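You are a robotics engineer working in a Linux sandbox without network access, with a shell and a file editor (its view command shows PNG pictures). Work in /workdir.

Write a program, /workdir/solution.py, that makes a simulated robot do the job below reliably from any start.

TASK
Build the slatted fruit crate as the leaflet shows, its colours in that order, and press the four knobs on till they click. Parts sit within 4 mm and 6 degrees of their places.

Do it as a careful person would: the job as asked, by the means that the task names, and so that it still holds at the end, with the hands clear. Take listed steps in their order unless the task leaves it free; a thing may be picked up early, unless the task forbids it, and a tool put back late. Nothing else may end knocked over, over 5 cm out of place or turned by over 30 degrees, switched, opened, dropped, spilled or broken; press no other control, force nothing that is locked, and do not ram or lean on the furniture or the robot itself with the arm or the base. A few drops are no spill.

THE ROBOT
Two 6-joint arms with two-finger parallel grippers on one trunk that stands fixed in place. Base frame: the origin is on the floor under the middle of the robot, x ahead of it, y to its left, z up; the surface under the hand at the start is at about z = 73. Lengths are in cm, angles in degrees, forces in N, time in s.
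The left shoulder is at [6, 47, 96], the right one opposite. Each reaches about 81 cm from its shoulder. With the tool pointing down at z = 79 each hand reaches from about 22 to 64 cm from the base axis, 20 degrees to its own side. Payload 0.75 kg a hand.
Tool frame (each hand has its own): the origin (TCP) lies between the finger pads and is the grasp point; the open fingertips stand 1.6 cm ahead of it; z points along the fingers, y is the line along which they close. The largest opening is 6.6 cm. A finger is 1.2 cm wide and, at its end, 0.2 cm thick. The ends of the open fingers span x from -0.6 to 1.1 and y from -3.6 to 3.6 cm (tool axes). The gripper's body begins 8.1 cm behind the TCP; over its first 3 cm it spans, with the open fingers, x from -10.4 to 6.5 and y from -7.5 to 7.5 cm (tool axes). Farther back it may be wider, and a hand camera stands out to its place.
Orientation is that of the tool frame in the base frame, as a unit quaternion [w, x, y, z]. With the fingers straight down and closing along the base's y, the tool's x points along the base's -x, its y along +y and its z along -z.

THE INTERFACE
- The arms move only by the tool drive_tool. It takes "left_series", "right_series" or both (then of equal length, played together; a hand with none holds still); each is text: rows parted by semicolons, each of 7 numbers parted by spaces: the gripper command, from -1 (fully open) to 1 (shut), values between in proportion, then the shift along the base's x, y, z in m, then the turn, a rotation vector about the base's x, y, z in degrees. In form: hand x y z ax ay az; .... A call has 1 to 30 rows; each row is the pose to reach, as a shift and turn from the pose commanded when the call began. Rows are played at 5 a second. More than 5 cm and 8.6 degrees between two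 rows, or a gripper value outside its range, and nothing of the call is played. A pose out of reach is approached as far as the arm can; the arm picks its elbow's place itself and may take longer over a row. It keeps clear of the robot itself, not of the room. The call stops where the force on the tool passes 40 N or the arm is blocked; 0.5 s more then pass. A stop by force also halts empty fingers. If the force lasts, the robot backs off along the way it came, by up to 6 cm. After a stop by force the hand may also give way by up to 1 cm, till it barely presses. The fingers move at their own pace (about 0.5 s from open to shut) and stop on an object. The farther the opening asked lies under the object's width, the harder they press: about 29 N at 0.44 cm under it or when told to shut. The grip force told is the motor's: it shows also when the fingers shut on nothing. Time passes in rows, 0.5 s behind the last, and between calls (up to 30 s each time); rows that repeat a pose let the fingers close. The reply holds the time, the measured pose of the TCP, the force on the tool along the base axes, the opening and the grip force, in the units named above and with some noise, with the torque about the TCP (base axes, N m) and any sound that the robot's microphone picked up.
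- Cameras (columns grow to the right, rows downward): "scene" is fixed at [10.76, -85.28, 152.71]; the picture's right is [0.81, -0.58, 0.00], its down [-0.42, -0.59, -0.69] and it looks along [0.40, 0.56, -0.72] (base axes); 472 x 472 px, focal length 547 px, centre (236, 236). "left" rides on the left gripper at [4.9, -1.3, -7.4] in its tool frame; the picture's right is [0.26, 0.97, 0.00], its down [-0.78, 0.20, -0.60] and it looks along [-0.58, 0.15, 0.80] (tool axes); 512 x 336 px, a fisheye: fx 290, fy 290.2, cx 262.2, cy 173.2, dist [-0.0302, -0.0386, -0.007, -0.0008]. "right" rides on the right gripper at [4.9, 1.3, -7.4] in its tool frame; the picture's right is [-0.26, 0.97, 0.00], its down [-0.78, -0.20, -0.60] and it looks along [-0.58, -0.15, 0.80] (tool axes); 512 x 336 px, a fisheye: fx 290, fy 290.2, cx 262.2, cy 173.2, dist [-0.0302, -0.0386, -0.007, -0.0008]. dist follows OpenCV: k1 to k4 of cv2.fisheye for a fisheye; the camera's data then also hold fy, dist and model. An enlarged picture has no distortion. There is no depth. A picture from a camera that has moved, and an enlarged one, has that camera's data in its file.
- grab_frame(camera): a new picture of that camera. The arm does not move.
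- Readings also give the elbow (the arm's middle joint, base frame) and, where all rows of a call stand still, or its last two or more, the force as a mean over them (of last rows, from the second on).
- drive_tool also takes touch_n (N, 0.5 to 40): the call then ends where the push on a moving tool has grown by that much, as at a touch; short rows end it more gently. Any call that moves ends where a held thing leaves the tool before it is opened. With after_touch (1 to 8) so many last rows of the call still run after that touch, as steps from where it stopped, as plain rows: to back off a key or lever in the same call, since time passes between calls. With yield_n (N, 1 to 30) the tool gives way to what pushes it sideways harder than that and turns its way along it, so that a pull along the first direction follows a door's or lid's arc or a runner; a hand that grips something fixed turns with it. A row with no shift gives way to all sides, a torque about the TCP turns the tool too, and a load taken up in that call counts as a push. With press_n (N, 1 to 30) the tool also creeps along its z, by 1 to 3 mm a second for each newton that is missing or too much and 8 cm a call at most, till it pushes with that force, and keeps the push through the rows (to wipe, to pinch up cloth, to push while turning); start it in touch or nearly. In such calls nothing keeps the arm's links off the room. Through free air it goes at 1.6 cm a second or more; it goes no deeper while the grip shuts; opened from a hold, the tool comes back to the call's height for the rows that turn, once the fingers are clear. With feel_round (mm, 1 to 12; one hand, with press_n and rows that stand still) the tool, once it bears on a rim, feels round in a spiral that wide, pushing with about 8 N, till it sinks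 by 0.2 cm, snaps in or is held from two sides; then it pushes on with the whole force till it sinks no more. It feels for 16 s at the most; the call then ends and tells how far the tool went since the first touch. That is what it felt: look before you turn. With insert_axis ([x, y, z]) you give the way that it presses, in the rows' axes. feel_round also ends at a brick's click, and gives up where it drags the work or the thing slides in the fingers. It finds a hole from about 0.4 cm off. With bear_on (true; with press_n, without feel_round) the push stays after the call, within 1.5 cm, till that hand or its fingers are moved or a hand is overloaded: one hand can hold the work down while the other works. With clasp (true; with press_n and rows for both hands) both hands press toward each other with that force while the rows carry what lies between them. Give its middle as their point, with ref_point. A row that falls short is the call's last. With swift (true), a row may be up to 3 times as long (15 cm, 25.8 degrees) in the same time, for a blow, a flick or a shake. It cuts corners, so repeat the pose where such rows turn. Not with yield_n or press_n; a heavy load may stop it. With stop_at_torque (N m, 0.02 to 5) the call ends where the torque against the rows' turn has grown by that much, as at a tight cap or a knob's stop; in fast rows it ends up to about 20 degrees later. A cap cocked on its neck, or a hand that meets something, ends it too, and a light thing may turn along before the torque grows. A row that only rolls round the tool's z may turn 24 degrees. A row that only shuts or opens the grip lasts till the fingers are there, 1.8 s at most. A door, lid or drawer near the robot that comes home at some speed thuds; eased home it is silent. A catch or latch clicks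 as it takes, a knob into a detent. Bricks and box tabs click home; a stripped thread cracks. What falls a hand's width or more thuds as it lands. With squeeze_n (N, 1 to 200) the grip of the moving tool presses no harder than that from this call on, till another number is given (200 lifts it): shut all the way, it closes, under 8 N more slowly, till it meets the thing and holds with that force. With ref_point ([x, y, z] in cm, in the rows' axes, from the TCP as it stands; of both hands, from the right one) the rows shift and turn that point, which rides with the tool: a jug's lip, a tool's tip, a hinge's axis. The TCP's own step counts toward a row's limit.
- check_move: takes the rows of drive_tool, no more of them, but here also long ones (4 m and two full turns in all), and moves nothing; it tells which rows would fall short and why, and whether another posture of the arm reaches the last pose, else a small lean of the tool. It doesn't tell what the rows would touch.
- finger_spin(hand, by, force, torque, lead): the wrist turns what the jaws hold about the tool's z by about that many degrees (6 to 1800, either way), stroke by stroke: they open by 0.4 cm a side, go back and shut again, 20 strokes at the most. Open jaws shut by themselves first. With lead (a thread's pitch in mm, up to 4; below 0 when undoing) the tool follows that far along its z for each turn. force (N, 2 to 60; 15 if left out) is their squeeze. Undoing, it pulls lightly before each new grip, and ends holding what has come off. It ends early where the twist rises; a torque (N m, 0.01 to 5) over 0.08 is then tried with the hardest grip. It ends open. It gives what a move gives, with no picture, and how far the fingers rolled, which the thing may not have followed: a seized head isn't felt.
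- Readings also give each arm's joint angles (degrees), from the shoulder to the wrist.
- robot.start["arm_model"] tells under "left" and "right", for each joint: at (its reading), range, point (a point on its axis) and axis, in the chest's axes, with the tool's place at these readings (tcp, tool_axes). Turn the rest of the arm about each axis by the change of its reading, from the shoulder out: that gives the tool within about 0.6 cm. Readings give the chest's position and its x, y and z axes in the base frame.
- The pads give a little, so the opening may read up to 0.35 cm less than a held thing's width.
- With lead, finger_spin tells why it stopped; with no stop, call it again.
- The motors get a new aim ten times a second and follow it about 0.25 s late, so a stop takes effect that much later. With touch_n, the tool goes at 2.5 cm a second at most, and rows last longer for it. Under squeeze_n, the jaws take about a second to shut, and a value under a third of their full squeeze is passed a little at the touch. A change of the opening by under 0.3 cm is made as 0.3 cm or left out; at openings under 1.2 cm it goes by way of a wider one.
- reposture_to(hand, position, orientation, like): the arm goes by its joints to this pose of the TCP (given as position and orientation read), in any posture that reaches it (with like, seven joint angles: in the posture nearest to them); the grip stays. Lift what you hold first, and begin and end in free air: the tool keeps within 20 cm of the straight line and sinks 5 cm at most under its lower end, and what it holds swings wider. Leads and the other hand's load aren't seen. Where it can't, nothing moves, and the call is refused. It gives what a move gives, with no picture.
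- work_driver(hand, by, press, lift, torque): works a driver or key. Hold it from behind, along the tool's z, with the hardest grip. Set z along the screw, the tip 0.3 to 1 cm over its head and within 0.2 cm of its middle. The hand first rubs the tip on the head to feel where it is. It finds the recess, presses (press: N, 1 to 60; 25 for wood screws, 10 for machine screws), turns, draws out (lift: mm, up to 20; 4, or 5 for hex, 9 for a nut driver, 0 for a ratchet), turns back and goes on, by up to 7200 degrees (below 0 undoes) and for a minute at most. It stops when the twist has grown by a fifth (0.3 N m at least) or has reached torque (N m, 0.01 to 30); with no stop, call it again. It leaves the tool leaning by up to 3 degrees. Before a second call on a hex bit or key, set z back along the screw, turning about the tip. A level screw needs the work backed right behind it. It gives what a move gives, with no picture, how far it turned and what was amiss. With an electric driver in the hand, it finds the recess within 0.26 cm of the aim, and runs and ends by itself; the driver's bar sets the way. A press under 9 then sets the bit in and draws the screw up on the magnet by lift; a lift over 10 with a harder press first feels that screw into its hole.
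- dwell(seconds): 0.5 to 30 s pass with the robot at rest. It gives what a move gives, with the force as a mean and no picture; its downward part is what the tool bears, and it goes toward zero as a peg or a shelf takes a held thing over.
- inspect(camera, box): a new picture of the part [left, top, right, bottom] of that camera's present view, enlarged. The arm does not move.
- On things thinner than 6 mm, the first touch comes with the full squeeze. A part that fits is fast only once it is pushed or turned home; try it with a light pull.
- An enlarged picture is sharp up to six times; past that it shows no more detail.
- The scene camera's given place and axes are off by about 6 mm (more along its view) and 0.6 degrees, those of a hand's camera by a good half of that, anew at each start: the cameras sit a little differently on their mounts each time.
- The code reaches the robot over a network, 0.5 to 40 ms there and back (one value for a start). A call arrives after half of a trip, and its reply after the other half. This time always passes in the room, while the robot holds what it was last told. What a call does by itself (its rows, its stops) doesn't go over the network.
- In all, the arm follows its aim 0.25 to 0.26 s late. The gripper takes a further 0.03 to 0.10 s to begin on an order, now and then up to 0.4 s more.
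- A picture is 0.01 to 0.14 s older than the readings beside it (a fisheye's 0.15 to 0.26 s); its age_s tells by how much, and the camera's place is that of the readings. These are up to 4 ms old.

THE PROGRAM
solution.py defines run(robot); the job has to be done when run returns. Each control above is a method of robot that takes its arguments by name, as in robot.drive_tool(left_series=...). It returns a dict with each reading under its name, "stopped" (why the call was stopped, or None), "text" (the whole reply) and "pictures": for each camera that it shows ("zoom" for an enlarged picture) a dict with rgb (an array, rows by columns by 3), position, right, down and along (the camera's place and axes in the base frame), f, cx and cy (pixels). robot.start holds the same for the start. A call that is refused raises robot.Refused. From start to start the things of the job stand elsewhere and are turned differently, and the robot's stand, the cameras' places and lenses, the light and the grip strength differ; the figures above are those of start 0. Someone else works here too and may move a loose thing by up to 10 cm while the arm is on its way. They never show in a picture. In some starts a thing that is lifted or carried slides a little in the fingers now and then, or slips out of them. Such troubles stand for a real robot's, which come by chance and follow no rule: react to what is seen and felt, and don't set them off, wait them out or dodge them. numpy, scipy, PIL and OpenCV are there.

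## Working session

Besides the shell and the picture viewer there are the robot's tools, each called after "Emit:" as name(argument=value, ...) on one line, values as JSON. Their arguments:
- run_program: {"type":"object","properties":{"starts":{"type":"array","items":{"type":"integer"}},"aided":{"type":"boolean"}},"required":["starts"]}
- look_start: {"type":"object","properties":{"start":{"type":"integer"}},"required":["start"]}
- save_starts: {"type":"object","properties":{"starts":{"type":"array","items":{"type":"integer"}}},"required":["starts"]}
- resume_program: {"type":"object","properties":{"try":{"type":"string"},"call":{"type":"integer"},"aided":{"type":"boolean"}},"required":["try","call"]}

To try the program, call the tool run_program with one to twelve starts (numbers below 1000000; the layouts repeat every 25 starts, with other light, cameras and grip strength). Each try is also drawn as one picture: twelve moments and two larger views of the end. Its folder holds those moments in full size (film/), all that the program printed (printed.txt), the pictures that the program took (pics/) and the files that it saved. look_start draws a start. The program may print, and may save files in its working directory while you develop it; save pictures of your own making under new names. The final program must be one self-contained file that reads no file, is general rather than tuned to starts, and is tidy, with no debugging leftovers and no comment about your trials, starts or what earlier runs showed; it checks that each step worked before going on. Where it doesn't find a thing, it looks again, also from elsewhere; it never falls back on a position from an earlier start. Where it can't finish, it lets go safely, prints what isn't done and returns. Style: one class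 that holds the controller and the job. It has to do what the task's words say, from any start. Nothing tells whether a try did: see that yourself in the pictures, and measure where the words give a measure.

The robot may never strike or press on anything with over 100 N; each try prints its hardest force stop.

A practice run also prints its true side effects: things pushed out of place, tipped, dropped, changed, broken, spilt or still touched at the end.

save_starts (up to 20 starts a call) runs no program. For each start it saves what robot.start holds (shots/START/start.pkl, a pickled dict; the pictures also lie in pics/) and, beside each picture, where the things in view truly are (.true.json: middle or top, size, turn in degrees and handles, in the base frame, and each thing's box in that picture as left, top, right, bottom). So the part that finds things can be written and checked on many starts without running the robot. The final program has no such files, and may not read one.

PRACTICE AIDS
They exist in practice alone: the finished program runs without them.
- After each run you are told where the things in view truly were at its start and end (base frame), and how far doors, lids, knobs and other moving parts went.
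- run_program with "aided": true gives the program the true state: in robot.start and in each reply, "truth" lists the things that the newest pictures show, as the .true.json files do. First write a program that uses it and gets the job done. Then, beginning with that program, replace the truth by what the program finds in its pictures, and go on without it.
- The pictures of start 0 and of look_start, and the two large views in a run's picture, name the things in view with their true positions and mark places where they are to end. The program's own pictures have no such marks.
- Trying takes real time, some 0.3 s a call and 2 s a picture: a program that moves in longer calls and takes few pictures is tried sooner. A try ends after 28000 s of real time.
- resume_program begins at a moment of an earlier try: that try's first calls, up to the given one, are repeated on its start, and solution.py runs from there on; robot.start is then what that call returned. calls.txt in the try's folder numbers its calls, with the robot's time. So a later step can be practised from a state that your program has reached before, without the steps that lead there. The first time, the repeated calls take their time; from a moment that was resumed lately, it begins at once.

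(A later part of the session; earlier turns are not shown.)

```bash
cd /workdir; J=/tmp/bash_jobs.1000/31ff6f8f4fb2; ls $J; cat $J/rc 2>/dev/null; cat $J/stdout | cut -c1-150; ps aux | grep dry.py | grep -v grep; cat /tmp/d1.txt /tmp/d2.txt | cut -c1-150
```

```text
pid
stderr
stdout
waiter
start 0
  pull [ 57.08 -19.91] [ 40.5 -23. ] yaw 85->85 far 53.6 grip [5.71 6.8  2.67] [ 0.5   0.   -0.87] after 5
  moves 9 time 4
start 2
  pull [ 46.91 -14.74] [ 39.  -21.5] yaw 90->90 far 53.2 grip [1.95 6.8  2.67] [ 0.34  0.   -0.94] after 4
  moves 8 time 4
start 3
  pull [ 50.52 -15.76] [ 39.  -21.5] yaw 89->89 far 53.2 grip [1.95 6.8  2.67] [ 0.34  0.   -0.94] after 3
  SETBACK no wood short part can be reached
  moves 6 time 3
start 5
  move r knob/red from [ 31. -11.] tilt  0 off  0.0 -> [ 40. -64.] yaw  135 roll 112 tilt  0 cost 19.9
  pull [ 62.96 -12.67] [ 43.5 -27.5] yaw 86->86 far 53.4 grip [1.95 6.8  2.67] [ 0.34  0.   -0.94] after 6
  pull [ 43.5 -27.5] [ 43.5 -27.5] yaw 86->86 far 53.4 grip [ 5.71 -6.8   2.65] [ 0.5   0.   -0.87] after 6
  pull [ 43.5 -27.5] [ 43.5 -27.5] yaw 86->86 far 53.4 grip [ 5.71 -6.8   2.65] [ 0.5   0.   -0.87] after 6
  pull [ 43.5 -27.5] [ 43.5 -27.5] yaw 86->86 far 53.4 grip [ 5.71 -6.8   2.65] [ 0.5   0.   -0.87] after 6
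  pull [ 43.5 -27.5] [ 43.5 -27.5] yaw 86->86 far 53.4 grip [ 5.71 -6.8   2.65] [ 0.5   0.   -0.87] after 6
  pull [ 43.5 -27.5] [ 43.5 -27.5] yaw 86->86 far 53.4 grip [ 5.71 -6.8   2.65] [ 0.5   0.   -0.87] after 6
  pull [ 43.5 -27.5] [ 43.5 -27.5] yaw 86->86 far 53.4 grip [ 5.71 -6.8   2.65] [ 0.5   0.   -0.87] after 6
  pull [ 43.5 -27.5] [ 43.5 -27.5] yaw 86->86 far 53.4 grip [ 5.71 -6.8   2.65] [ 0.5   0.   -0.87] after 6
  pull [ 43.5 -27.5] [ 43.5 -27.5] yaw 86->86 far 53.4 grip [ 5.71 -6.8   2.65] [ 0.5   0.   -0.87] after 6
  pull [ 43.5 -27.5] [ 43.5 -27.5] yaw 86->86 far 53.4 grip [ 5.71 -6.8   2.65] [ 0.5   0.   -0.87] after 6
  pull [ 43.5 -27.5] [ 43.5 -27.5] yaw 86->86 far 53.4 grip [ 5.71 -6.8   2.65] [ 0.5   0.   -0.87] after 6
  pull [ 43.5 -27.5] [ 43.5 -27.5] yaw 86->86 far 53.4 grip [ 5.71 -6.8   2.65] [ 0.5   0.   -0.87] after 6
  pull [ 43.5 -27.5] [ 43.5 -27.5] yaw 86->86 far 53.4 grip [ 5.71 -6.8   2.65] [ 0.5   0.   -0.87] after 6
  pull [ 43.5 -27.5] [ 43.5 -27.5] yaw 86->86 far 53.4 grip [ 5.71 -6.8   2.65] [ 0.5   0.   -0.87] after 6
  pull [ 43.5 -27.5] [ 43.5 -27.5] yaw 86->86 far 53.4 grip [ 5.71 -6.8   2.65] [ 0.5   0.   -0.87] after 6
  pull [ 43.5 -27.5] [ 43.5 -27.5] yaw 86->86 far 53.4 grip [ 5.71 -6.8   2.65] [ 0.5   0.   -0.87] after 6
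  pull [ 43.5 -27.5] [ 43.5 -27.5] yaw 86->86 far 53.4 grip [ 5.71 -6.8   2.65] [ 0.5   0.   -0.87] after 6
  pull [ 43.5 -27.5] [ 43.5 -27.5] yaw 86->86 far 53.4 grip [ 5.71 -6.8   2.65] [ 0.5   0.   -0.87] after 6
  pull [ 43.5 -27.5] [ 43.5 -27.5] yaw 86->86 far 53.4 grip [ 5.71 -6.8   2.65] [ 0.5   0.   -0.87] after 6
  pull [ 43.5 -27.5] [ 43.5 -27.5] yaw 86->86 far 53.4 grip [ 5.71 -6.8   2.65] [ 0.5   0.   -0.87] after 6
  pull [ 43.5 -27.5] [ 43.5 -27.5] yaw 86->86 far 53.4 grip [ 5.71 -6.8   2.65] [ 0.5   0.   -0.87] after 6
  pull [ 43.5 -27.5] [ 43.5 -27.5] yaw 86->86 far 53.4 grip [ 5.71 -6.8   2.65] [ 0.5   0.   -0.87] after 6
  pull [ 43.5 -27.5] [ 43.5 -27.5] yaw 86->86 far 53.4 grip [ 5.71 -6.8   2.65] [ 0.5   0.   -0.87] after 6
  pull [ 43.5 -27.5] [ 43.5 -27.5] yaw 86->86 far 53.4 grip [ 5.71 -6.8   2.65] [ 0.5   0.   -0.87] after 6
  pull [ 43.5 -27.5] [ 43.5 -27.5] yaw 86->86 far 53.4 grip [ 5.71 -6.8   2.65] [ 0.5   0.   -0.87] after 6
  pull [ 43.5 -27.5] [ 43.5 -27.5] yaw 86->86 far 53.4 grip [ 5.71 -6.8   2.65] [ 0.5   0.   -0.87] after 6
  pull [ 43.5 -27.5] [ 43.5 -27.5] yaw 86->86 far 53.4 grip [ 5.71 -6.8   2.65] [ 0.5   0.   -0.87] after 6
  pull [ 43.5 -27.5] [ 43.5 -27.5] yaw 86->86 far 53.4 grip [ 5.71 -6.8   2.65] [ 0.5   0.   -0.87] after 6
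  pull [ 43.5 -27.5] [ 43.5 -27.5] yaw 86->86 far 53.4 grip [ 5.71 -6.8   2.65] [ 0.5   0.   -0.87] after 6
  pull [ 43.5 -27.5] [ 43.5 -27.5] yaw 86->86 far 53.4 grip [ 5.71 -6.8   2.65] [ 0.5   0.   -0.87] after 6
  pull [ 43.5 -27.5] [ 43.5 -27.5] yaw 86->86 far 53.4 grip [ 5.71 -6.8   2.65] [ 0.5   0.   -0.87] after 6
  pull [ 43.5 -27.5] [ 43.5 -27.5] yaw 86->86 far 53.4 grip [ 5.71 -6.8   2.65] [ 0.5   0.   -0.87] after 6
  pull [ 43.5 -27.5] [ 43.5 -27.5] yaw 86->86 far 53.4 grip [ 5.71 -6.8   2.65] [ 0.5   0.   -0.87] after 6
  pull [ 43.5 -27.5] [ 43.5 -27.5] yaw 86->86 far 53.4 grip [ 5.71 -6.8   2.65] [ 0.5   0.   -0.87] after 6
  pull [ 43.5 -27.5] [ 43.5 -27.5] yaw 86->86 far 53.4 grip [ 5.71 -6.8   2.65] [ 0.5   0.   -0.87] after 6
  pull [ 43.5 -27.5] [ 43.5 -27.5] yaw 86->86 far 53.4 grip [ 5.71 -6.8   2.65] [ 0.5   0.   -0.87] after 6
  pull [ 43.5 -27.5] [ 43.5 -27.5] yaw 86->86 far 53.4 grip [ 5.71 -6.8   2.65] [ 0.5   0.   -0.87] after 6
  pull [ 43.5 -27.5] [ 43.5 -27.5] yaw 86->86 far 53.4 grip [ 5.71 -6.8   2.65] [ 0.5   0.   -0.87] after 6
  pull [ 43.5 -27.5] [ 43.5 -27.5] yaw 86->86 far 53.4 grip [ 5.71 -6.8   2.65] [ 0.5   0.   -0.87] after 6
  pull [ 43.5 -27.5] [ 43.5 -27.5] yaw 86->86 far 53.4 grip [ 5.71 -6.8   2.65] [ 0.5   0.   -0.87] after 6
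  pull [ 43.5 -27.5] [ 43.5 -27.5] yaw 86->86 far 53.4 grip [ 5.71 -6.8   2.65] [ 0.5   0.   -0.87] after 6
  pull [ 43.5 -27.5] [ 43.5 -27.5] yaw 86->86 far 53.4 grip [ 5.71 -6.8   2.65] [ 0.5   0.   -0.87] after 6
  pull [ 43.5 -27.5] [ 43.5 -27.5] yaw 86->86 far 53.4 grip [ 5.71 -6.8   2.65] [ 0.5   0.   -0.87] after 6
  pull [ 43.5 -27.5] [ 43.5 -27.5] yaw 86->86 far 53.4 grip [ 5.71 -6.8   2.65] [ 0.5   0.   -0.87] after 6
  pull [ 43.5 -27.5] [ 43.5 -27.5] yaw 86->86 far 53.4 grip [ 5.71 -6.8   2.65] [ 0.5   0.   -0.87] after 6
  pull [ 43.5 -27.5] [ 43.5 -27.5] yaw 86->86 far 53.4 grip [ 5.71 -6.8   2.65] [ 0.5   0.   -0.87] after 6
  pull [ 43.5 -27.5] [ 43.5 -27.5] yaw 86->86 far 53.4 grip [ 5.71 -6.8   2.65] [ 0.5   0.   -0.87] after 6
  pull [ 43.5 -27.5] [ 43.5 -27.5] yaw 86->86 far 53.4 grip [ 5.71 -6.8   2.65] [ 0.5   0.   -0.87] after 6
  pull [ 43.5 -27.5] [ 43.5 -27.5] yaw 86->86 far 53.4 grip [ 5.71 -6.8   2.65] [ 0.5   0.   -0.87] after 6
  pull [ 43.5 -27.5] [ 43.5 -27.5] yaw 86->86 far 53.4 grip [ 5.71 -6.8   2.65] [ 0.5   0.   -0.87] after 6
  pull [ 43.5 -27.5] [ 43.5 -27.5] yaw 86->86 far 53.4 grip [ 5.71 -6.8   2.65] [ 0.5   0.   -0.87] after 6
  pull [ 43.5 -27.5] [ 43.5 -27.5] yaw 86->86 far 53.4 grip [ 5.71 -6.8   2.65] [ 0.5   0.   -0.87] after 6
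  pull [ 43.5 -27.5] [ 43.5 -27.5] yaw 86->86 far 53.4 grip [ 5.71 -6.8   2.65] [ 0.5   0.   -0.87] after 6
  pull [ 43.5 -27.5] [ 43.5 -27.5] yaw 86->86 far 53.4 grip [ 5.71 -6.8   2.65] [ 0.5   0.   -0.87] after 6
  pull [ 43.5 -27.5] [ 43.5 -27.5] yaw 86->86 far 53.4 grip [ 5.71 -6.8   2.65] [ 0.5   0.   -0.87] after 6
  pull [ 43.5 -27.5] [ 43.5 -27.5] yaw 86->86 far 53.4 grip [ 5.71 -6.8   2.65] [ 0.5   0.   -0.87] after 6
  pull [ 43.5 -27.5] [ 43.5 -27.5] yaw 86->86 far 53.4 grip [ 5.71 -6.8   2.65] [ 0.5   0.   -0.87] after 6
  pull [ 43.5 -27.5] [ 43.5 -27.5] yaw 86->86 far 53.4 grip [ 5.71 -6.8   2.65] [ 0.5   0.   -0.87] after 6
  pull [ 43.5 -27.5] [ 43.5 -27.5] yaw 86->86 far 53.4 grip [ 5.71 -6.8   2.65] [ 0.5   0.   -0.87] after 6
  pull [ 43.5 -27.5] [ 43.5 -27.5] yaw 86->86 far 53.4 grip [ 5.71 -6.8   2.65] [ 0.5   0.   -0.87] after 6
  pull [ 43.5 -27.5] [ 43.5 -27.5] yaw 86->86 far 53.4 grip [ 5.71 -6.8   2.65] [ 0.5   0.   -0.87] after 6
  pull [ 43.5 -27.5] [ 43.5 -27.5] yaw 86->86 far 53.4 grip [ 5.71 -6.8   2.65] [ 0.5   0.   -0.87] after 6
  pull [ 43.5 -27.5] [ 43.5 -27.5] yaw 86->86 far 53.4 grip [ 5.71 -6.8   2.65] [ 0.5   0.   -0.87] after 6
  pull [ 43.5 -27.5] [ 43.5 -27.5] yaw 86->86 far 53.4 grip [ 5.71 -6.8   2.65] [ 0.5   0.   -0.87] after 6
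  pull [ 43.5 -27.5] [ 43.5 -27.5] yaw 86->86 far 53.4 grip [ 5.71 -6.8   2.65] [ 0.5   0.   -0.87] after 6
  pull [ 43.5 -27.5] [ 43.5 -27.5] yaw 86->86 far 53.4 grip [ 5.71 -6.8   2.65] [ 0.5   0.   -0.87] after 6
  pull [ 43.5 -27.5] [ 43.5 -27.5] yaw 86->86 far 53.4 grip [ 5.71 -6.8   2.65] [ 0.5   0.   -0.87] after 6
  pull [ 43.5 -27.5] [ 43.5 -27.5] yaw 86->86 far 53.4 grip [ 5.71 -6.8   2.65] [ 0.5   0.   -0.87] after 6
  pull [ 43.5 -27.5] [ 43.5 -27.5] yaw 86->86 far 53.4 grip [ 5.71 -6.8   2.65] [ 0.5   0.   -0.87] after 6
  pull [ 43.5 -27.5] [ 43.5 -27.5] yaw 86->86 far 53.4 grip [ 5.71 -6.8   2.65] [ 0.5   0.   -0.87] after 6
  pull [ 43.5 -27.5] [ 43.5 -27.5] yaw 86->86 far 53.4 grip [ 5.71 -6.8   2.65] [ 0.5   0.   -0.87] after 6
  pull [ 43.5 -27.5] [ 43.5 -27.5] yaw 86->86 far 53.4 grip [ 5.71 -6.8   2.65] [ 0.5   0.   -0.87] after 6
  pull [ 43.5 -27.5] [ 43.5 -27.5] yaw 86->86 far 53.4 grip [ 5.71 -6.8   2.65] [ 0.5   0.   -0.87] after 6
  pull [ 43.5 -27.5] [ 43.5 -27.5] yaw 86->86 far 53.4 grip [ 5.71 -6.8   2.65] [ 0.5   0.   -0.87] after 6
  pull [ 43.5 -27.5] [ 43.5 -27.5] yaw 86->86 far 53.4 grip [ 5.71 -6.8   2.65] [ 0.5   0.   -0.87] after 6
  pull [ 43.5 -27.5] [ 43.5 -27.5] yaw 86->86 far 53.4 grip [ 5.71 -6.8   2.65] [ 0.5   0.   -0.87] after 6
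  pull [ 43.5 -27.5] [ 43.5 -27.5] yaw 86->86 far 53.4 grip [ 5.71 -6.8   2.65] [ 0.5   0.   -0.87] after 6
  pull [ 43.5 -27.5] [ 43.5 -27.5] yaw 86->86 far 53.4 grip [ 5.71 -6.8   2.65] [ 0.5   0.   -0.87] after 6
  pull [ 43.5 -27.5] [ 43.5 -27.5] yaw 86->86 far 53.4 grip [ 5.71 -6.8   2.65] [ 0.5   0.   -0.87] after 6
  pull [ 43.5 -27.5] [ 43.5 -27.5] yaw 86->86 far 53.4 grip [ 5.71 -6.8   2.65] [ 0.5   0.   -0.87] after 6
  pull [ 43.5 -27.5] [ 43.5 -27.5] yaw 86->86 far 53.4 grip [ 5.71 -6.8   2.65] [ 0.5   0.   -0.87] after 6
  pull [ 43.5 -27.5] [ 43.5 -27.5] yaw 86->86 far 53.4 grip [ 5.71 -6.8   2.65] [ 0.5   0.   -0.87] after 6
  pull [ 43.5 -27.5] [ 43.5 -27.5] yaw 86->86 far 53.4 grip [ 5.71 -6.8   2.65] [ 0.5   0.   -0.87] after 6
  pull [ 43.5 -27.5] [ 43.5 -27.5] yaw 86->86 far 53.4 grip [ 5.71 -6.8   2.65] [ 0.5   0.   -0.87] after 6
  pull [ 43.5 -27.5] [ 43.5 -27.5] yaw 86->86 far 53.4 grip [ 5.71 -6.8   2.65] [ 0.5   0.   -0.87] after 6
  pull [ 43.5 -27.5] [ 43.5 -27.5] yaw 86->86 far 53.4 grip [ 5.71 -6.8   2.65] [ 0.5   0.   -0.87] after 6
  pull [ 43.5 -27.5] [ 43.5 -27.5] yaw 86->86 far 53.4 grip [ 5.71 -6.8   2.65] [ 0.5   0.   -0.87] after 6
  pull [ 43.5 -27.5] [ 43.5 -27.5] yaw 86->86 far 53.4 grip [ 5.71 -6.8   2.65] [ 0.5   0.   -0.87] after 6
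  pull [ 43.5 -27.5] [ 43.5 -27.5] yaw 86->86 far 53.4 grip [ 5.71 -6.8   2.65] [ 0.5   0.   -0.87] after 6
  pull [ 43.5 -27.5] [ 43.5 -27.5] yaw 86->86 far 53.4 grip [ 5.71 -6.8   2.65] [ 0.5   0.   -0.87] after 6
  pull [ 43.5 -27.5] [ 43.5 -27.5] yaw 86->86 far 53.4 grip [ 5.71 -6.8   2.65] [ 0.5   0.   -0.87] after 6
  pull [ 43.5 -27.5] [ 43.5 -27.5] yaw 86->86 far 53.4 grip [ 5.71 -6.8   2.65] [ 0.5   0.   -0.87] after 6
  pull [ 43.5 -27.5] [ 43.5 -27.5] yaw 86->86 far 53.4 grip [ 5.71 -6.8   2.65] [ 0.5   0.   -0.87] after 6
  pull [ 43.5 -27.5] [ 43.5 -27.5] yaw 86->86 far 53.4 grip [ 5.71 -6.8   2.65] [ 0.5   0.   -0.87] after 6
  pull [ 43.5 -27.5] [ 43.5 -27.5] yaw 86->86 far 53.4 grip [ 5.71 -6.8   2.65] [ 0.5   0.   -0.87] after 6
  pull [ 43.5 -27.5] [ 43.5 -27.5] yaw 86->86 far 53.4 grip [ 5.71 -6.8   2.65] [ 0.5   0.   -0.87] after 6
  pull [ 43.5 -27.5] [ 43.5 -27.5] yaw 86->86 far 53.4 grip [ 5.71 -6.8   2.65] [ 0.5   0.   -0.87] after 6
  pull [ 43.5 -27.5] [ 43.5 -27.5] yaw 86->86 far 53.4 grip [ 5.71 -6.8   2.65] [ 0.5   0.   -0.87] after 6
  pull [ 43.5 -27.5] [ 43.5 -27.5] yaw 86->86 far 53.4 grip [ 5.71 -6.8   2.65] [ 0.5   0.   -0.87] after 6
  pull [ 43.5 -27.5] [ 43.5 -27.5] yaw 86->86 far 53.4 grip [ 5.71 -6.8   2.65] [ 0.5   0.   -0.87] after 6
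  pull [ 43.5 -27.5] [ 43.5 -27.5] yaw 86->86 far 53.4 grip [ 5.71 -6.8   2.65] [ 0.5   0.   -0.87] after 6
  pull [ 43.5 -27.5] [ 43.5 -27.5] yaw 86->86 far 53.4 grip [ 5.71 -6.8   2.65] [ 0.5   0.   -0.87] after 6
  pull [ 43.5 -27.5] [ 43.5 -27.5] yaw 86->86 far 53.4 grip [ 5.71 -6.8   2.65] [ 0.5   0.   -0.87] after 6
  pull [ 43.5 -27.5] [ 43.5 -27.5] yaw 86->86 far 53.4 grip [ 5.71 -6.8   2.65] [ 0.5   0.   -0.87] after 6
  pull [ 43.5 -27.5] [ 43.5 -27.5] yaw 86->86 far 53.4 grip [ 5.71 -6.8   2.65] [ 0.5   0.   -0.87] after 6
  pull [ 43.5 -27.5] [ 43.5 -27.5] yaw 86->86 far 53.4 grip [ 5.71 -6.8   2.65] [ 0.5   0.   -0.87] after 6
  pull [ 43.5 -27.5] [ 43.5 -27.5] yaw 86->86 far 53.4 grip [ 5.71 -6.8   2.65] [ 0.5   0.   -0.87] after 6
  pull [ 43.5 -27.5] [ 43.5 -27.5] yaw 86->86 far 53.4 grip [ 5.71 -6.8   2.65] [ 0.5   0.   -0.87] after 6
  pull [ 43.5 -27.5] [ 43.5 -27.5] yaw 86->86 far 53.4 grip [ 5.71 -6.8   2.65] [ 0.5   0.   -0.87] after 6
  pull [ 43.5 -27.5] [ 43.5 -27.5] yaw 86->86 far 53.4 grip [ 5.71 -6.8   2.65] [ 0.5   0.   -0.87] after 6
  pull [ 43.5 -27.5] [ 43.5 -27.5] yaw 86->86 far 53.4 grip [ 5.71 -6.8   2.65] [ 0.5   0.   -0.87] after 6
  pull [ 43.5 -27.5] [ 43.5 -27.5] yaw 86->86 far 53.4 grip [ 5.71 -6.8   2.65] [ 0.5   0.   -0.87] after 6
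  pull [ 43.5 -27.5] [ 43.5 -27.5] yaw 86->86 far 53.4 grip [ 5.71 -6.8   2.65] [ 0.5   0.   -0.87] after 6
  pull [ 43.5 -27.5] [ 43.5 -27.5] yaw 86->86 far 53.4 grip [ 5.71 -6.8   2.65] [ 0.5   0.   -0.87] after 6
  pull [ 43.5 -27.5] [ 43.5 -27.5] yaw 86->86 far 53.4 grip [ 5.71 -6.8   2.65] [ 0.5   0.   -0.87] after 6
  pull [ 43.5 -27.5] [ 43.5 -27.5] yaw 86->86 far 53.4 grip [ 5.71 -6.8   2.65] [ 0.5   0.   -0.87] after 6
  pull [ 43.5 -27.5] [ 43.5 -27.5] yaw 86->86 far 53.4 grip [ 5.71 -6.8   2.65] [ 0.5   0.   -0.87] after 6
  pull [ 43.5 -27.5] [ 43.5 -27.5] yaw 86->86 far 53.4 grip [ 5.71 -6.8   2.65] [ 0.5   0.   -0.87] after 6
  pull [ 43.5 -27.5] [ 43.5 -27.5] yaw 86->86 far 53.4 grip [ 5.71 -6.8   2.65] [ 0.5   0.   -0.87] after 6
  pull [ 43.5 -27.5] [ 43.5 -27.5] yaw 86->86 far 53.4 grip [ 5.71 -6.8   2.65] [ 0.5   0.   -0.87] after 6
  pull [ 43.5 -27.5] [ 43.5 -27.5] yaw 86->86 far 53.4 grip [ 5.71 -6.8   2.65] [ 0.5   0.   -0.87] after 6
  pull [ 43.5 -27.5] [ 43.5 -27.5] yaw 86->86 far 53.4 grip [ 5.71 -6.8   2.65] [ 0.5   0.   -0.87] after 6
  pull [ 43.5 -27.5] [ 43.5 -27.5] yaw 86->86 far 53.4 grip [ 5.71 -6.8   2.65] [ 0.5   0.   -0.87] after 6
  pull [ 43.5 -27.5] [ 43.5 -27.5] yaw 86->86 far 53.4 grip [ 5.71 -6.8   2.65] [ 0.5   0.   -0.87] after 6
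  pull [ 43.5 -27.5] [ 43.5 -27.5] yaw 86->86 far 53.4 grip [ 5.71 -6.8   2.65] [ 0.5   0.   -0.87] after 6
  pull [ 43.5 -27.5] [ 43.5 -27.5] yaw 86->86 far 53.4 grip [ 5.71 -6.8   2.65] [ 0.5   0.   -0.87] after 6
  pull [ 43.5 -27.5] [ 43.5 -27.5] yaw 86->86 far 53.4 grip [ 5.71 -6.8   2.65] [ 0.5   0.   -0.87] after 6
  pull [ 43.5 -27.5] [ 43.5 -27.5] yaw 86->86 far 53.4 grip [ 5.71 -6.8   2.65] [ 0.5   0.   -0.87] after 6
  pull [ 43.5 -27.5] [ 43.5 -27.5] yaw 86->86 far 53.4 grip [ 5.71 -6.8   2.65] [ 0.5   0.   -0.87] after 6
  pull [ 43.5 -27.5] [ 43.5 -27.5] yaw 86->86 far 53.4 grip [ 5.71 -6.8   2.65] [ 0.5   0.   -0.87] after 6
  pull [ 43.5 -27.5] [ 43.5 -27.5] yaw 86->86 far 53.4 grip [ 5.71 -6.8   2.65] [ 0.5   0.   -0.87] after 6
  pull [ 43.5 -27.5] [ 43.5 -27.5] yaw 86->86 far 53.4 grip [ 5.71 -6.8   2.65] [ 0.5   0.   -0.87] after 6
< truncated lines 151-1020 >
...6.8   2.65] [ 0.5   0.   -0.87] after 6
  pull [ 43.5 -27.5] [ 43.5 -27.5] yaw 86->86 far 53.4 grip [ 5.71 -6.8   2.65] [ 0.5   0.   -0.87] after 6
  pull [ 43.5 -27.5] [ 43.5 -27.5] yaw 86->86 far 53.4 grip [ 5.71 -6.8   2.65] [ 0.5   0.   -0.87] after 6
  pull [ 43.5 -27.5] [ 43.5 -27.5] yaw 86->86 far 53.4 grip [ 5.71 -6.8   2.65] [ 0.5   0.   -0.87] after 6
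  pull [ 43.5 -27.5] [ 43.5 -27.5] yaw 86->86 far 53.4 grip [ 5.71 -6.8   2.65] [ 0.5   0.   -0.87] after 6
  pull [ 43.5 -27.5] [ 43.5 -27.5] yaw 86->86 far 53.4 grip [ 5.71 -6.8   2.65] [ 0.5   0.   -0.87] after 6
  pull [ 43.5 -27.5] [ 43.5 -27.5] yaw 86->86 far 53.4 grip [ 5.71 -6.8   2.65] [ 0.5   0.   -0.87] after 6
  pull [ 43.5 -27.5] [ 43.5 -27.5] yaw 86->86 far 53.4 grip [ 5.71 -6.8   2.65] [ 0.5   0.   -0.87] after 6
  pull [ 43.5 -27.5] [ 43.5 -27.5] yaw 86->86 far 53.4 grip [ 5.71 -6.8   2.65] [ 0.5   0.   -0.87] after 6
  pull [ 43.5 -27.5] [ 43.5 -27.5] yaw 86->86 far 53.4 grip [ 5.71 -6.8   2.65] [ 0.5   0.   -0.87] after 6
  pull [ 43.5 -27.5] [ 43.5 -27.5] yaw 86->86 far 53.4 grip [ 5.71 -6.8   2.65] [ 0.5   0.   -0.87] after 6
  pull [ 43.5 -27.5] [ 43.5 -27.5] yaw 86->86 far 53.4 grip [ 5.71 -6.8   2.65] [ 0.5   0.   -0.87] after 6
  pull [ 43.5 -27.5] [ 43.5 -27.5] yaw 86->86 far 53.4 grip [ 5.71 -6.8   2.65] [ 0.5   0.   -0.87] after 6
  pull [ 43.5 -27.5] [ 43.5 -27.5] yaw 86->86 far 53.4 grip [ 5.71 -6.8   2.65] [ 0.5   0.   -0.87] after 6
  pull [ 43.5 -27.5] [ 43.5 -27.5] yaw 86->86 far 53.4 grip [ 5.71 -6.8   2.65] [ 0.5   0.   -0.87] after 6
  pull [ 43.5 -27.5] [ 43.5 -27.5] yaw 86->86 far 53.4 grip [ 5.71 -6.8   2.65] [ 0.5   0.   -0.87] after 6
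  pull [ 43.5 -27.5] [ 43.5 -27.5] yaw 86->86 far 53.4 grip [ 5.71 -6.8   2.65] [ 0.5   0.   -0.87] after 6
  pull [ 43.5 -27.5] [ 43.5 -27.5] yaw 86->86 far 53.4 grip [ 5.71 -6.8   2.65] [ 0.5   0.   -0.87] after 6
  pull [ 43.5 -27.5] [ 43.5 -27.5] yaw 86->86 far 53.4 grip [ 5.71 -6.8   2.65] [ 0.5   0.   -0.87] after 6
  pull [ 43.5 -27.5] [ 43.5 -27.5] yaw 86->86 far 53.4 grip [ 5.71 -6.8   2.65] [ 0.5   0.   -0.87] after 6
  pull [ 43.5 -27.5] [ 43.5 -27.5] yaw 86->86 far 53.4 grip [ 5.71 -6.8   2.65] [ 0.5   0.   -0.87] after 6
  pull [ 43.5 -27.5] [ 43.5 -27.5] yaw 86->86 far 53.4 grip [ 5.71 -6.8   2.65] [ 0.5   0.   -0.87] after 6
  pull [ 43.5 -27.5] [ 43.5 -27.5] yaw 86->86 far 53.4 grip [ 5.71 -6.8   2.65] [ 0.5   0.   -0.87] after 6
  pull [ 43.5 -27.5] [ 43.5 -27.5] yaw 86->86 far 53.4 grip [ 5.71 -6.8   2.65] [ 0.5   0.   -0.87] after 6
  pull [ 43.5 -27.5] [ 43.5 -27.5] yaw 86->86 far 53.4 grip [ 5.71 -6.8   2.65] [ 0.5   0.   -0.87] after 6
  pull [ 43.5 -27.5] [ 43.5 -27.5] yaw 86->86 far 53.4 grip [ 5.71 -6.8   2.65] [ 0.5   0.   -0.87] after 6
  pull [ 43.5 -27.5] [ 43.5 -27.5] yaw 86->86 far 53.4 grip [ 5.71 -6.8   2.65] [ 0.5   0.   -0.87] after 6
  pull [ 43.5 -27.5] [ 43.5 -27.5] yaw 86->86 far 53.4 grip [ 5.71 -6.8   2.65] [ 0.5   0.   -0.87] after 6
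  pull [ 43.5 -27.5] [ 43.5 -27.5] yaw 86->86 far 53.4 grip [ 5.71 -6.8   2.65] [ 0.5   0.   -0.87] after 6
  pull [ 43.5 -27.5] [ 43.5 -27.5] yaw 86->86 far 53.4 grip [ 5.71 -6.8   2.65] [ 0.5   0.   -0.87] after 6
  pull [ 43.5 -27.5] [ 43.5 -27.5] yaw 86->86 far 53.4 grip [ 5.71 -6.8   2.65] [ 0.5   0.   -0.87] after 6
  pull [ 43.5 -27.5] [ 43.5 -27.5] yaw 86->86 far 53.4 grip [ 5.71 -6.8   2.65] [ 0.5   0.   -0.87] after 6
  pull [ 43.5 -27.5] [ 43.5 -27.5] yaw 86->86 far 53.4 grip [ 5.71 -6.8   2.65] [ 0.5   0.   -0.87] after 6
  pull [ 43.5 -27.5] [ 43.5 -27.5] yaw 86->86 far 53.4 grip [ 5.71 -6.8   2.65] [ 0.5   0.   -0.87] after 6
  pull [ 43.5 -27.5] [ 43.5 -27.5] yaw 86->86 far 53.4 grip [ 5.71 -6.8   2.65] [ 0.5   0.   -0.87] after 6
  pull [ 43.5 -27.5] [ 43.5 -27.5] yaw 86->86 far 53.4 grip [ 5.71 -6.8   2.65] [ 0.5   0.   -0.87] after 6
  pull [ 43.5 -27.5] [ 43.5 -27.5] yaw 86->86 far 53.4 grip [ 5.71 -6.8   2.65] [ 0.5   0.   -0.87] after 6
  pull [ 43.5 -27.5] [ 43.5 -27.5] yaw 86->86 far 53.4 grip [ 5.71 -6.8   2.65] [ 0.5   0.   -0.87] after 6
  pull [ 43.5 -27.5] [ 43.5 -27.5] yaw 86->86 far 53.4 grip [ 5.71 -6.8   2.65] [ 0.5   0.   -0.87] after 6
  pull [ 43.5 -27.5] [ 43.5 -27.5] yaw 86->86 far 53.4 grip [ 5.71 -6.8   2.65] [ 0.5   0.   -0.87] after 6
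  pull [ 43.5 -27.5] [ 43.5 -27.5] yaw 86->86 far 53.4 grip [ 5.71 -6.8   2.65] [ 0.5   0.   -0.87] after 6
  pull [ 43.5 -27.5] [ 43.5 -27.5] yaw 86->86 far 53.4 grip [ 5.71 -6.8   2.65] [ 0.5   0.   -0.87] after 6
  pull [ 43.5 -27.5] [ 43.5 -27.5] yaw 86->86 far 53.4 grip [ 5.71 -6.8   2.65] [ 0.5   0.   -0.87] after 6
  pull [ 43.5 -27.5] [ 43.5 -27.5] yaw 86->86 far 53.4 grip [ 5.71 -6.8   2.65] [ 0.5   0.   -0.87] after 6
  pull [ 43.5 -27.5] [ 43.5 -27.5] yaw 86->86 far 53.4 grip [ 5.71 -6.8   2.65] [ 0.5   0.   -0.87] after 6
  pull [ 43.5 -27.5] [ 43.5 -27.5] yaw 86->86 far 53.4 grip [ 5.71 -6.8   2.65] [ 0.5   0.   -0.87] after 6
  pull [ 43.5 -27.5] [ 43.5 -27.5] yaw 86->86 far 53.4 grip [ 5.71 -6.8   2.65] [ 0.5   0.   -0.87] after 6
  pull [ 43.5 -27.5] [ 43.5 -27.5] yaw 86->86 far 53.4 grip [ 5.71 -6.8   2.65] [ 0.5   0.   -0.87] after 6
  pull [ 43.5 -27.5] [ 43.5 -27.5] yaw 86->86 far 53.4 grip [ 5.71 -6.8   2.65] [ 0.5   0.   -0.87] after 6
  pull [ 43.5 -27.5] [ 43.5 -27.5] yaw 86->86 far 53.4 grip [ 5.71 -6.8   2.65] [ 0.5   0.   -0.87] after 6
  pull [ 43.5 -27.5] [ 43.5 -27.5] yaw 86->86 far 53.4 grip [ 5.71 -6.8   2.65] [ 0.5   0.   -0.87] after 6
  pull [ 43.5 -27.5] [ 43.5 -27.5] yaw 86->86 far 53.4 grip [ 5.71 -6.8   2.65] [ 0.5   0.   -0.87] after 6
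  pull [ 43.5 -27.5] [ 43.5 -27.5] yaw 86->86 far 53.4 grip [ 5.71 -6.8   2.65] [ 0.5   0.   -0.87] after 6
  pull [ 43.5 -27.5] [ 43.5 -27.5] yaw 86->86 far 53.4 grip [ 5.71 -6.8   2.65] [ 0.5   0.   -0.87] after 6
  pull [ 43.5 -27.5] [ 43.5 -27.5] yaw 86->86 far 53.4 grip [ 5.71 -6.8   2.65] [ 0.5   0.   -0.87] after 6
  pull [ 43.5 -27.5] [ 43.5 -27.5] yaw 86->86 far 53.4 grip [ 5.71 -6.8   2.65] [ 0.5   0.   -0.87] after 6
  pull [ 43.5 -27.5] [ 43.5 -27.5] yaw 86->86 far 53.4 grip [ 5.71 -6.8   2.65] [ 0.5   0.   -0.87] after 6
  pull [ 43.5 -27.5] [ 43.5 -27.5] yaw 86->86 far 53.4 grip [ 5.71 -6.8   2.65] [ 0.5   0.   -0.87] after 6
  pull [ 43.5 -27.5] [ 43.5 -27.5] yaw 86->86 far 53.4 grip [ 5.71 -6.8   2.65] [ 0.5   0.   -0.87] after 6
  pull [ 43.5 -27.5] [ 43.5 -27.5] yaw 86->86 far 53.4 grip [ 5.71 -6.8   2.65] [ 0.5   0.   -0.87] after 6
  pull [ 43.5 -27.5] [ 43.5 -27.5] yaw 86->86 far 53.4 grip [ 5.71 -6.8   2.65] [ 0.5   0.   -0.87] after 6
  pull [ 43.5 -27.5] [ 43.5 -27.5] yaw 86->86 far 53.4 grip [ 5.71 -6.8   2.65] [ 0.5   0.   -0.87] after 6
  pull [ 43.5 -27.5] [ 43.5 -27.5] yaw 86->86 far 53.4 grip [ 5.71 -6.8   2.65] [ 0.5   0.   -0.87] after 6
  pull [ 43.5 -27.5] [ 43.5 -27.5] yaw 86->86 far 53.4 grip [ 5.71 -6.8   2.65] [ 0.5   0.   -0.87] after 6
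  pull [ 43.5 -27.5] [ 43.5 -27.5] yaw 86->86 far 53.4 grip [ 5.71 -6.8   2.65] [ 0.5   0.   -0.87] after 6
  pull [ 43.5 -27.5] [ 43.5 -27.5] yaw 86->86 far 53.4 grip [ 5.71 -6.8   2.65] [ 0.5   0.   -0.87] after 6
  pull [ 43.5 -27.5] [ 43.5 -27.5] yaw 86->86 far 53.4 grip [ 5.71 -6.8   2.65] [ 0.5   0.   -0.87] after 6
  pull [ 43.5 -27.5] [ 43.5 -27.5] yaw 86->86 far 53.4 grip [ 5.71 -6.8   2.65] [ 0.5   0.   -0.87] after 6
  pull [ 43.5 -27.5] [ 43.5 -27.5] yaw 86->86 far 53.4 grip [ 5.71 -6.8   2.65] [ 0.5   0.   -0.87] after 6
  pull [ 43.5 -27.5] [ 43.5 -27.5] yaw 86->86 far 53.4 grip [ 5.71 -6.8   2.65] [ 0.5   0.   -0.87] after 6
  pull [ 43.5 -27.5] [ 43.5 -27.5] yaw 86->86 far 53.4 grip [ 5.71 -6.8   2.65] [ 0.5   0.   -0.87] after 6
  pull [ 43.5 -27.5] [ 43.5 -27.5] yaw 86->86 far 53.4 grip [ 5.71 -6.8   2.65] [ 0.5   0.   -0.87] after 6
  pull [ 43.5 -27.5] [ 43.5 -27.5] yaw 86->86 far 53.4 grip [ 5.71 -6.8   2.65] [ 0.5   0.   -0.87] after 6
  pull [ 43.5 -27.5] [ 43.5 -27.5] yaw 86->86 far 53.4 grip [ 5.71 -6.8   2.65] [ 0.5   0.   -0.87] after 6
  pull [ 43.5 -27.5] [ 43.5 -27.5] yaw 86->86 far 53.4 grip [ 5.71 -6.8   2.65] [ 0.5   0.   -0.87] after 6
  pull [ 43.5 -27.5] [ 43.5 -27.5] yaw 86->86 far 53.4 grip [ 5.71 -6.8   2.65] [ 0.5   0.   -0.87] after 6
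  pull [ 43.5 -27.5] [ 43.5 -27.5] yaw 86->86 far 53.4 grip [ 5.71 -6.8   2.65] [ 0.5   0.   -0.87] after 6
  pull [ 43.5 -27.5] [ 43.5 -27.5] yaw 86->86 far 53.4 grip [ 5.71 -6.8   2.65] [ 0.5   0.   -0.87] after 6
  pull [ 43.5 -27.5] [ 43.5 -27.5] yaw 86->86 far 53.4 grip [ 5.71 -6.8   2.65] [ 0.5   0.   -0.87] after 6
  pull [ 43.5 -27.5] [ 43.5 -27.5] yaw 86->86 far 53.4 grip [ 5.71 -6.8   2.65] [ 0.5   0.   -0.87] after 6
  pull [ 43.5 -27.5] [ 43.5 -27.5] yaw 86->86 far 53.4 grip [ 5.71 -6.8   2.65] [ 0.5   0.   -0.87] after 6
  pull [ 43.5 -27.5] [ 43.5 -27.5] yaw 86->86 far 53.4 grip [ 5.71 -6.8   2.65] [ 0.5   0.   -0.87] after 6
  pull [ 43.5 -27.5] [ 43.5 -27.5] yaw 86->86 far 53.4 grip [ 5.71 -6.8   2.65] [ 0.5   0.   -0.87] after 6
  pull [ 43.5 -27.5] [ 43.5 -27.5] yaw 86->86 far 53.4 grip [ 5.71 -6.8   2.65] [ 0.5   0.   -0.87] after 6
  pull [ 43.5 -27.5] [ 43.5 -27.5] yaw 86->86 far 53.4 grip [ 5.71 -6.8   2.65] [ 0.5   0.   -0.87] after 6
  pull [ 43.5 -27.5] [ 43.5 -27.5] yaw 86->86 far 53.4 grip [ 5.71 -6.8   2.65] [ 0.5   0.   -0.87] after 6
  pull [ 43.5 -27.5] [ 43.5 -27.5] yaw 86->86 far 53.4 grip [ 5.71 -6.8   2.65] [ 0.5   0.   -0.87] after 6
  pull [ 43.5 -27.5] [ 43.5 -27.5] yaw 86->86 far 53.4 grip [ 5.71 -6.8   2.65] [ 0.5   0.   -0.87] after 6
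  pull [ 43.5 -27.5] [ 43.5 -27.5] yaw 86->86 far 53.4 grip [ 5.71 -6.8   2.65] [ 0.5   0.   -0.87] after 6
  pull [ 43.5 -27.5] [ 43.5 -27.5] yaw 86->86 far 53.4 grip [ 5.71 -6.8   2.65] [ 0.5   0.   -0.87] after 6
  pull [ 43.5 -27.5] [ 43.5 -27.5] yaw 86->86 far 53.4 grip [ 5.71 -6.8   2.65] [ 0.5   0.   -0.87] after 6
  pull [ 43.5 -27.5] [ 43.5 -27.5] yaw 86->86 far 53.4 grip [ 5.71 -6.8   2.65] [ 0.5   0.   -0.87] after 6
  pull [ 43.5 -27.5] [ 43.5 -27.5] yaw 86->86 far 53.4 grip [ 5.71 -6.8   2.65] [ 0.5   0.   -0.87] after 6
  pull [ 43.5 -27.5] [ 43.5 -27.5] yaw 86->86 far 53.4 grip [ 5.71 -6.8   2.65] [ 0.5   0.   -0.87] after 6
  pull [ 43.5 -27.5] [ 43.5 -27.5] yaw 86->86 far 53.4 grip [ 5.71 -6.8   2.65] [ 0.5   0.   -0.87] after 6
  pull [ 43.5 -27.5] [ 43.5 -27.5] yaw 86->86 far 53.4 grip [ 5.71 -6.8   2.65] [ 0.5   0.   -0.87] after 6
  pull [ 43.5 -27.5] [ 43.5 -27.5] yaw 86->86 far 53.4 grip [ 5.71 -6.8   2.65] [ 0.5   0.   -0.87] after 6
  pull [ 43.5 -27.5] [ 43.5 -27.5] yaw 86->86 far 53.4 grip [ 5.71 -6.8   2.65] [ 0.5   0.   -0.87] after 6
  pull [ 43.5 -27.5] [ 43.5 -27.5] yaw 86->86 far 53.4 grip [ 5.71 -6.8   2.65] [ 0.5   0.   -0.87] after 6
  pull [ 43.5 -27.5] [ 43.5 -27.5] yaw 86->86 far 53.4 grip [ 5.71 -6.8   2.65] [ 0.5   0.   -0.87] after 6
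  pull [ 43.5 -27.5] [ 43.5 -27.5] yaw 86->86 far 53.4 grip [ 5.71 -6.8   2.65] [ 0.5   0.   -0.87] after 6
  pull [ 43.5 -27.5] [ 43.5 -27.5] yaw 86->86 far 53.4 grip [ 5.71 -6.8   2.65] [ 0.5   0.   -0.87] after 6
  pull [ 43.5 -27.5] [ 43.5 -27.5] yaw 86->86 far 53.4 grip [ 5.71 -6.8   2.65] [ 0.5   0.   -0.87] after 6
  pull [ 43.5 -27.5] [ 43.5 -27.5] yaw 86->86 far 53.4 grip [ 5.71 -6.8   2.65] [ 0.5   0.   -0.87] after 6
  pull [ 43.5 -27.5] [ 43.5 -27.5] yaw 86->86 far 53.4 grip [ 5.71 -6.8   2.65] [ 0.5   0.   -0.87] after 6
  pull [ 43.5 -27.5] [ 43.5 -27.5] yaw 86->86 far 53.4 grip [ 5.71 -6.8   2.65] [ 0.5   0.   -0.87] after 6
  pull [ 43.5 -27.5] [ 43.5 -27.5] yaw 86->86 far 53.4 grip [ 5.71 -6.8   2.65] [ 0.5   0.   -0.87] after 6
  pull [ 43.5 -27.5] [ 43.5 -27.5] yaw 86->86 far 53.4 grip [ 5.71 -6.8   2.65] [ 0.5   0.   -0.87] after 6
  pull [ 43.5 -27.5] [ 43.5 -27.5] yaw 86->86 far 53.4 grip [ 5.71 -6.8   2.65] [ 0.5   0.   -0.87] after 6
  pull [ 43.5 -27.5] [ 43.5 -27.5] yaw 86->86 far 53.4 grip [ 5.71 -6.8   2.65] [ 0.5   0.   -0.87] after 6
  pull [ 43.5 -27.5] [ 43.5 -27.5] yaw 86->86 far 53.4 grip [ 5.71 -6.8   2.65] [ 0.5   0.   -0.87] after 6
  pull [ 43.5 -27.5] [ 43.5 -27.5] yaw 86->86 far 53.4 grip [ 5.71 -6.8   2.65] [ 0.5   0.   -0.87] after 6
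  pull [ 43.5 -27.5] [ 43.5 -27.5] yaw 86->86 far 53.4 grip [ 5.71 -6.8   2.65] [ 0.5   0.   -0.87] after 6
  pull [ 43.5 -27.5] [ 43.5 -27.5] yaw 86->86 far 53.4 grip [ 5.71 -6.8   2.65] [ 0.5   0.   -0.87] after 6
  pull [ 43.5 -27.5] [ 43.5 -27.5] yaw 86->86 far 53.4 grip [ 5.71 -6.8   2.65] [ 0.5   0.   -0.87] after 6
  pull [ 43.5 -27.5] [ 43.5 -27.5] yaw 86->86 far 53.4 grip [ 5.71 -6.8   2.65] [ 0.5   0.   -0.87] after 6
  pull [ 43.5 -27.5] [ 43.5 -27.5] yaw 86->86 far 53.4 grip [ 5.71 -6.8   2.65] [ 0.5   0.   -0.87] after 6
  pull [ 43.5 -27.5] [ 43.5 -27.5] yaw 86->86 far 53.4 grip [ 5.71 -6.8   2.65] [ 0.5   0.   -0.87] after 6
  pull [ 43.5 -27.5] [ 43.5 -27.5] yaw 86->86 far 53.4 grip [ 5.71 -6.8   2.65] [ 0.5   0.   -0.87] after 6
  pull [ 43.5 -27.5] [ 43.5 -27.5] yaw 86->86 far 53.4 grip [ 5.71 -6.8   2.65] [ 0.5   0.   -0.87] after 6
  pull [ 43.5 -27.5] [ 43.5 -27.5] yaw 86->86 far 53.4 grip [ 5.71 -6.8   2.65] [ 0.5   0.   -0.87] after 6
  pull [ 43.5 -27.5] [ 43.5 -27.5] yaw 86->86 far 53.4 grip [ 5.71 -6.8   2.65] [ 0.5   0.   -0.87] after 6
  pull [ 43.5 -27.5] [ 43.5 -27.5] yaw 86->86 far 53.4 grip [ 5.71 -6.8   2.65] [ 0.5   0.   -0.87] after 6
  pull [ 43.5 -27.5] [ 43.5 -27.5] yaw 86->86 far 53.4 grip [ 5.71 -6.8   2.65] [ 0.5   0.   -0.87] after 6
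  pull [ 43.5 -27.5] [ 43.5 -27.5] yaw 86->86 far 53.4 grip [ 5.71 -6.8   2.65] [ 0.5   0.   -0.87] after 6
  pull [ 43.5 -27.5] [ 43.5 -27.5] yaw 86->86 far 53.4 grip [ 5.71 -6.8   2.65] [ 0.5   0.   -0.87] after 6
  pull [ 43.5 -27.5] [ 43.5 -27.5] yaw 86->86 far 53.4 grip [ 5.71 -6.8   2.65] [ 0.5   0.   -0.87] after 6
  pull [ 43.5 -27.5] [ 43.5 -27.5] yaw 86->86 far 53.4 grip [ 5.71 -6.8   2.65] [ 0.5   0.   -0.87] after 6
  pull [ 43.5 -27.5] [ 43.5 -27.5] yaw 86->86 far 53.4 grip [ 5.71 -6.8   2.65] [ 0.5   0.   -0.87] after 6
  pull [ 43.5 -27.5] [ 43.5 -27.5] yaw 86->86 far 53.4 grip [ 5.71 -6.8   2.65] [ 0.5   0.   -0.87] after 6
  pull [ 43.5 -27.5] [ 43.5 -27.5] yaw 86->86 far 53.4 grip [ 5.71 -6.8   2.65] [ 0.5   0.   -0.87] after 6
  pull [ 43.5 -27.5] [ 43.5 -27.5] yaw 86->86 far 53.4 grip [ 5.71 -6.8   2.65] [ 0.5   0.   -0.87] after 6
  pull [ 43.5 -27.5] [ 43.5 -27.5] yaw 86->86 far 53.4 grip [ 5.71 -6.8   2.65] [ 0.5   0.   -0.87] after 6
  pull [ 43.5 -27.5] [ 43.5 -27.5] yaw 86->86 far 53.4 grip [ 5.71 -6.8   2.65] [ 0.5   0.   -0.87]start 6
  pull [50.05 -9.71] [ 37.5 -18.5] yaw 177->177 far 54.3 grip [-1.95  6.8   2.67] [-0.34  0.   -0.94] after 3
  SETBACK no red knob part can be reached
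  moves 8 time 6
start 8
  pull [60.4  -5.91] [ 43.5 -23. ] yaw 8->88 far 55.9 grip [-10.51   6.58   2.99] [ 0.64  0.13 -0.75] after 6
  moves 13 time 7
start 9
  pull [ 52.28 -14.1 ] [ 39.  -21.5] yaw 90->90 far 53.2 grip [1.95 6.8  2.67] [ 0.34  0.   -0.94] after 4
  moves 10 time 5
start 11
  pull [ 52.15 -14.53] [ 39.  -21.5] yaw 89->89 far 53.2 grip [1.95 6.8  2.67] [ 0.34  0.   -0.94] after 6
  moves 12 time 6
```

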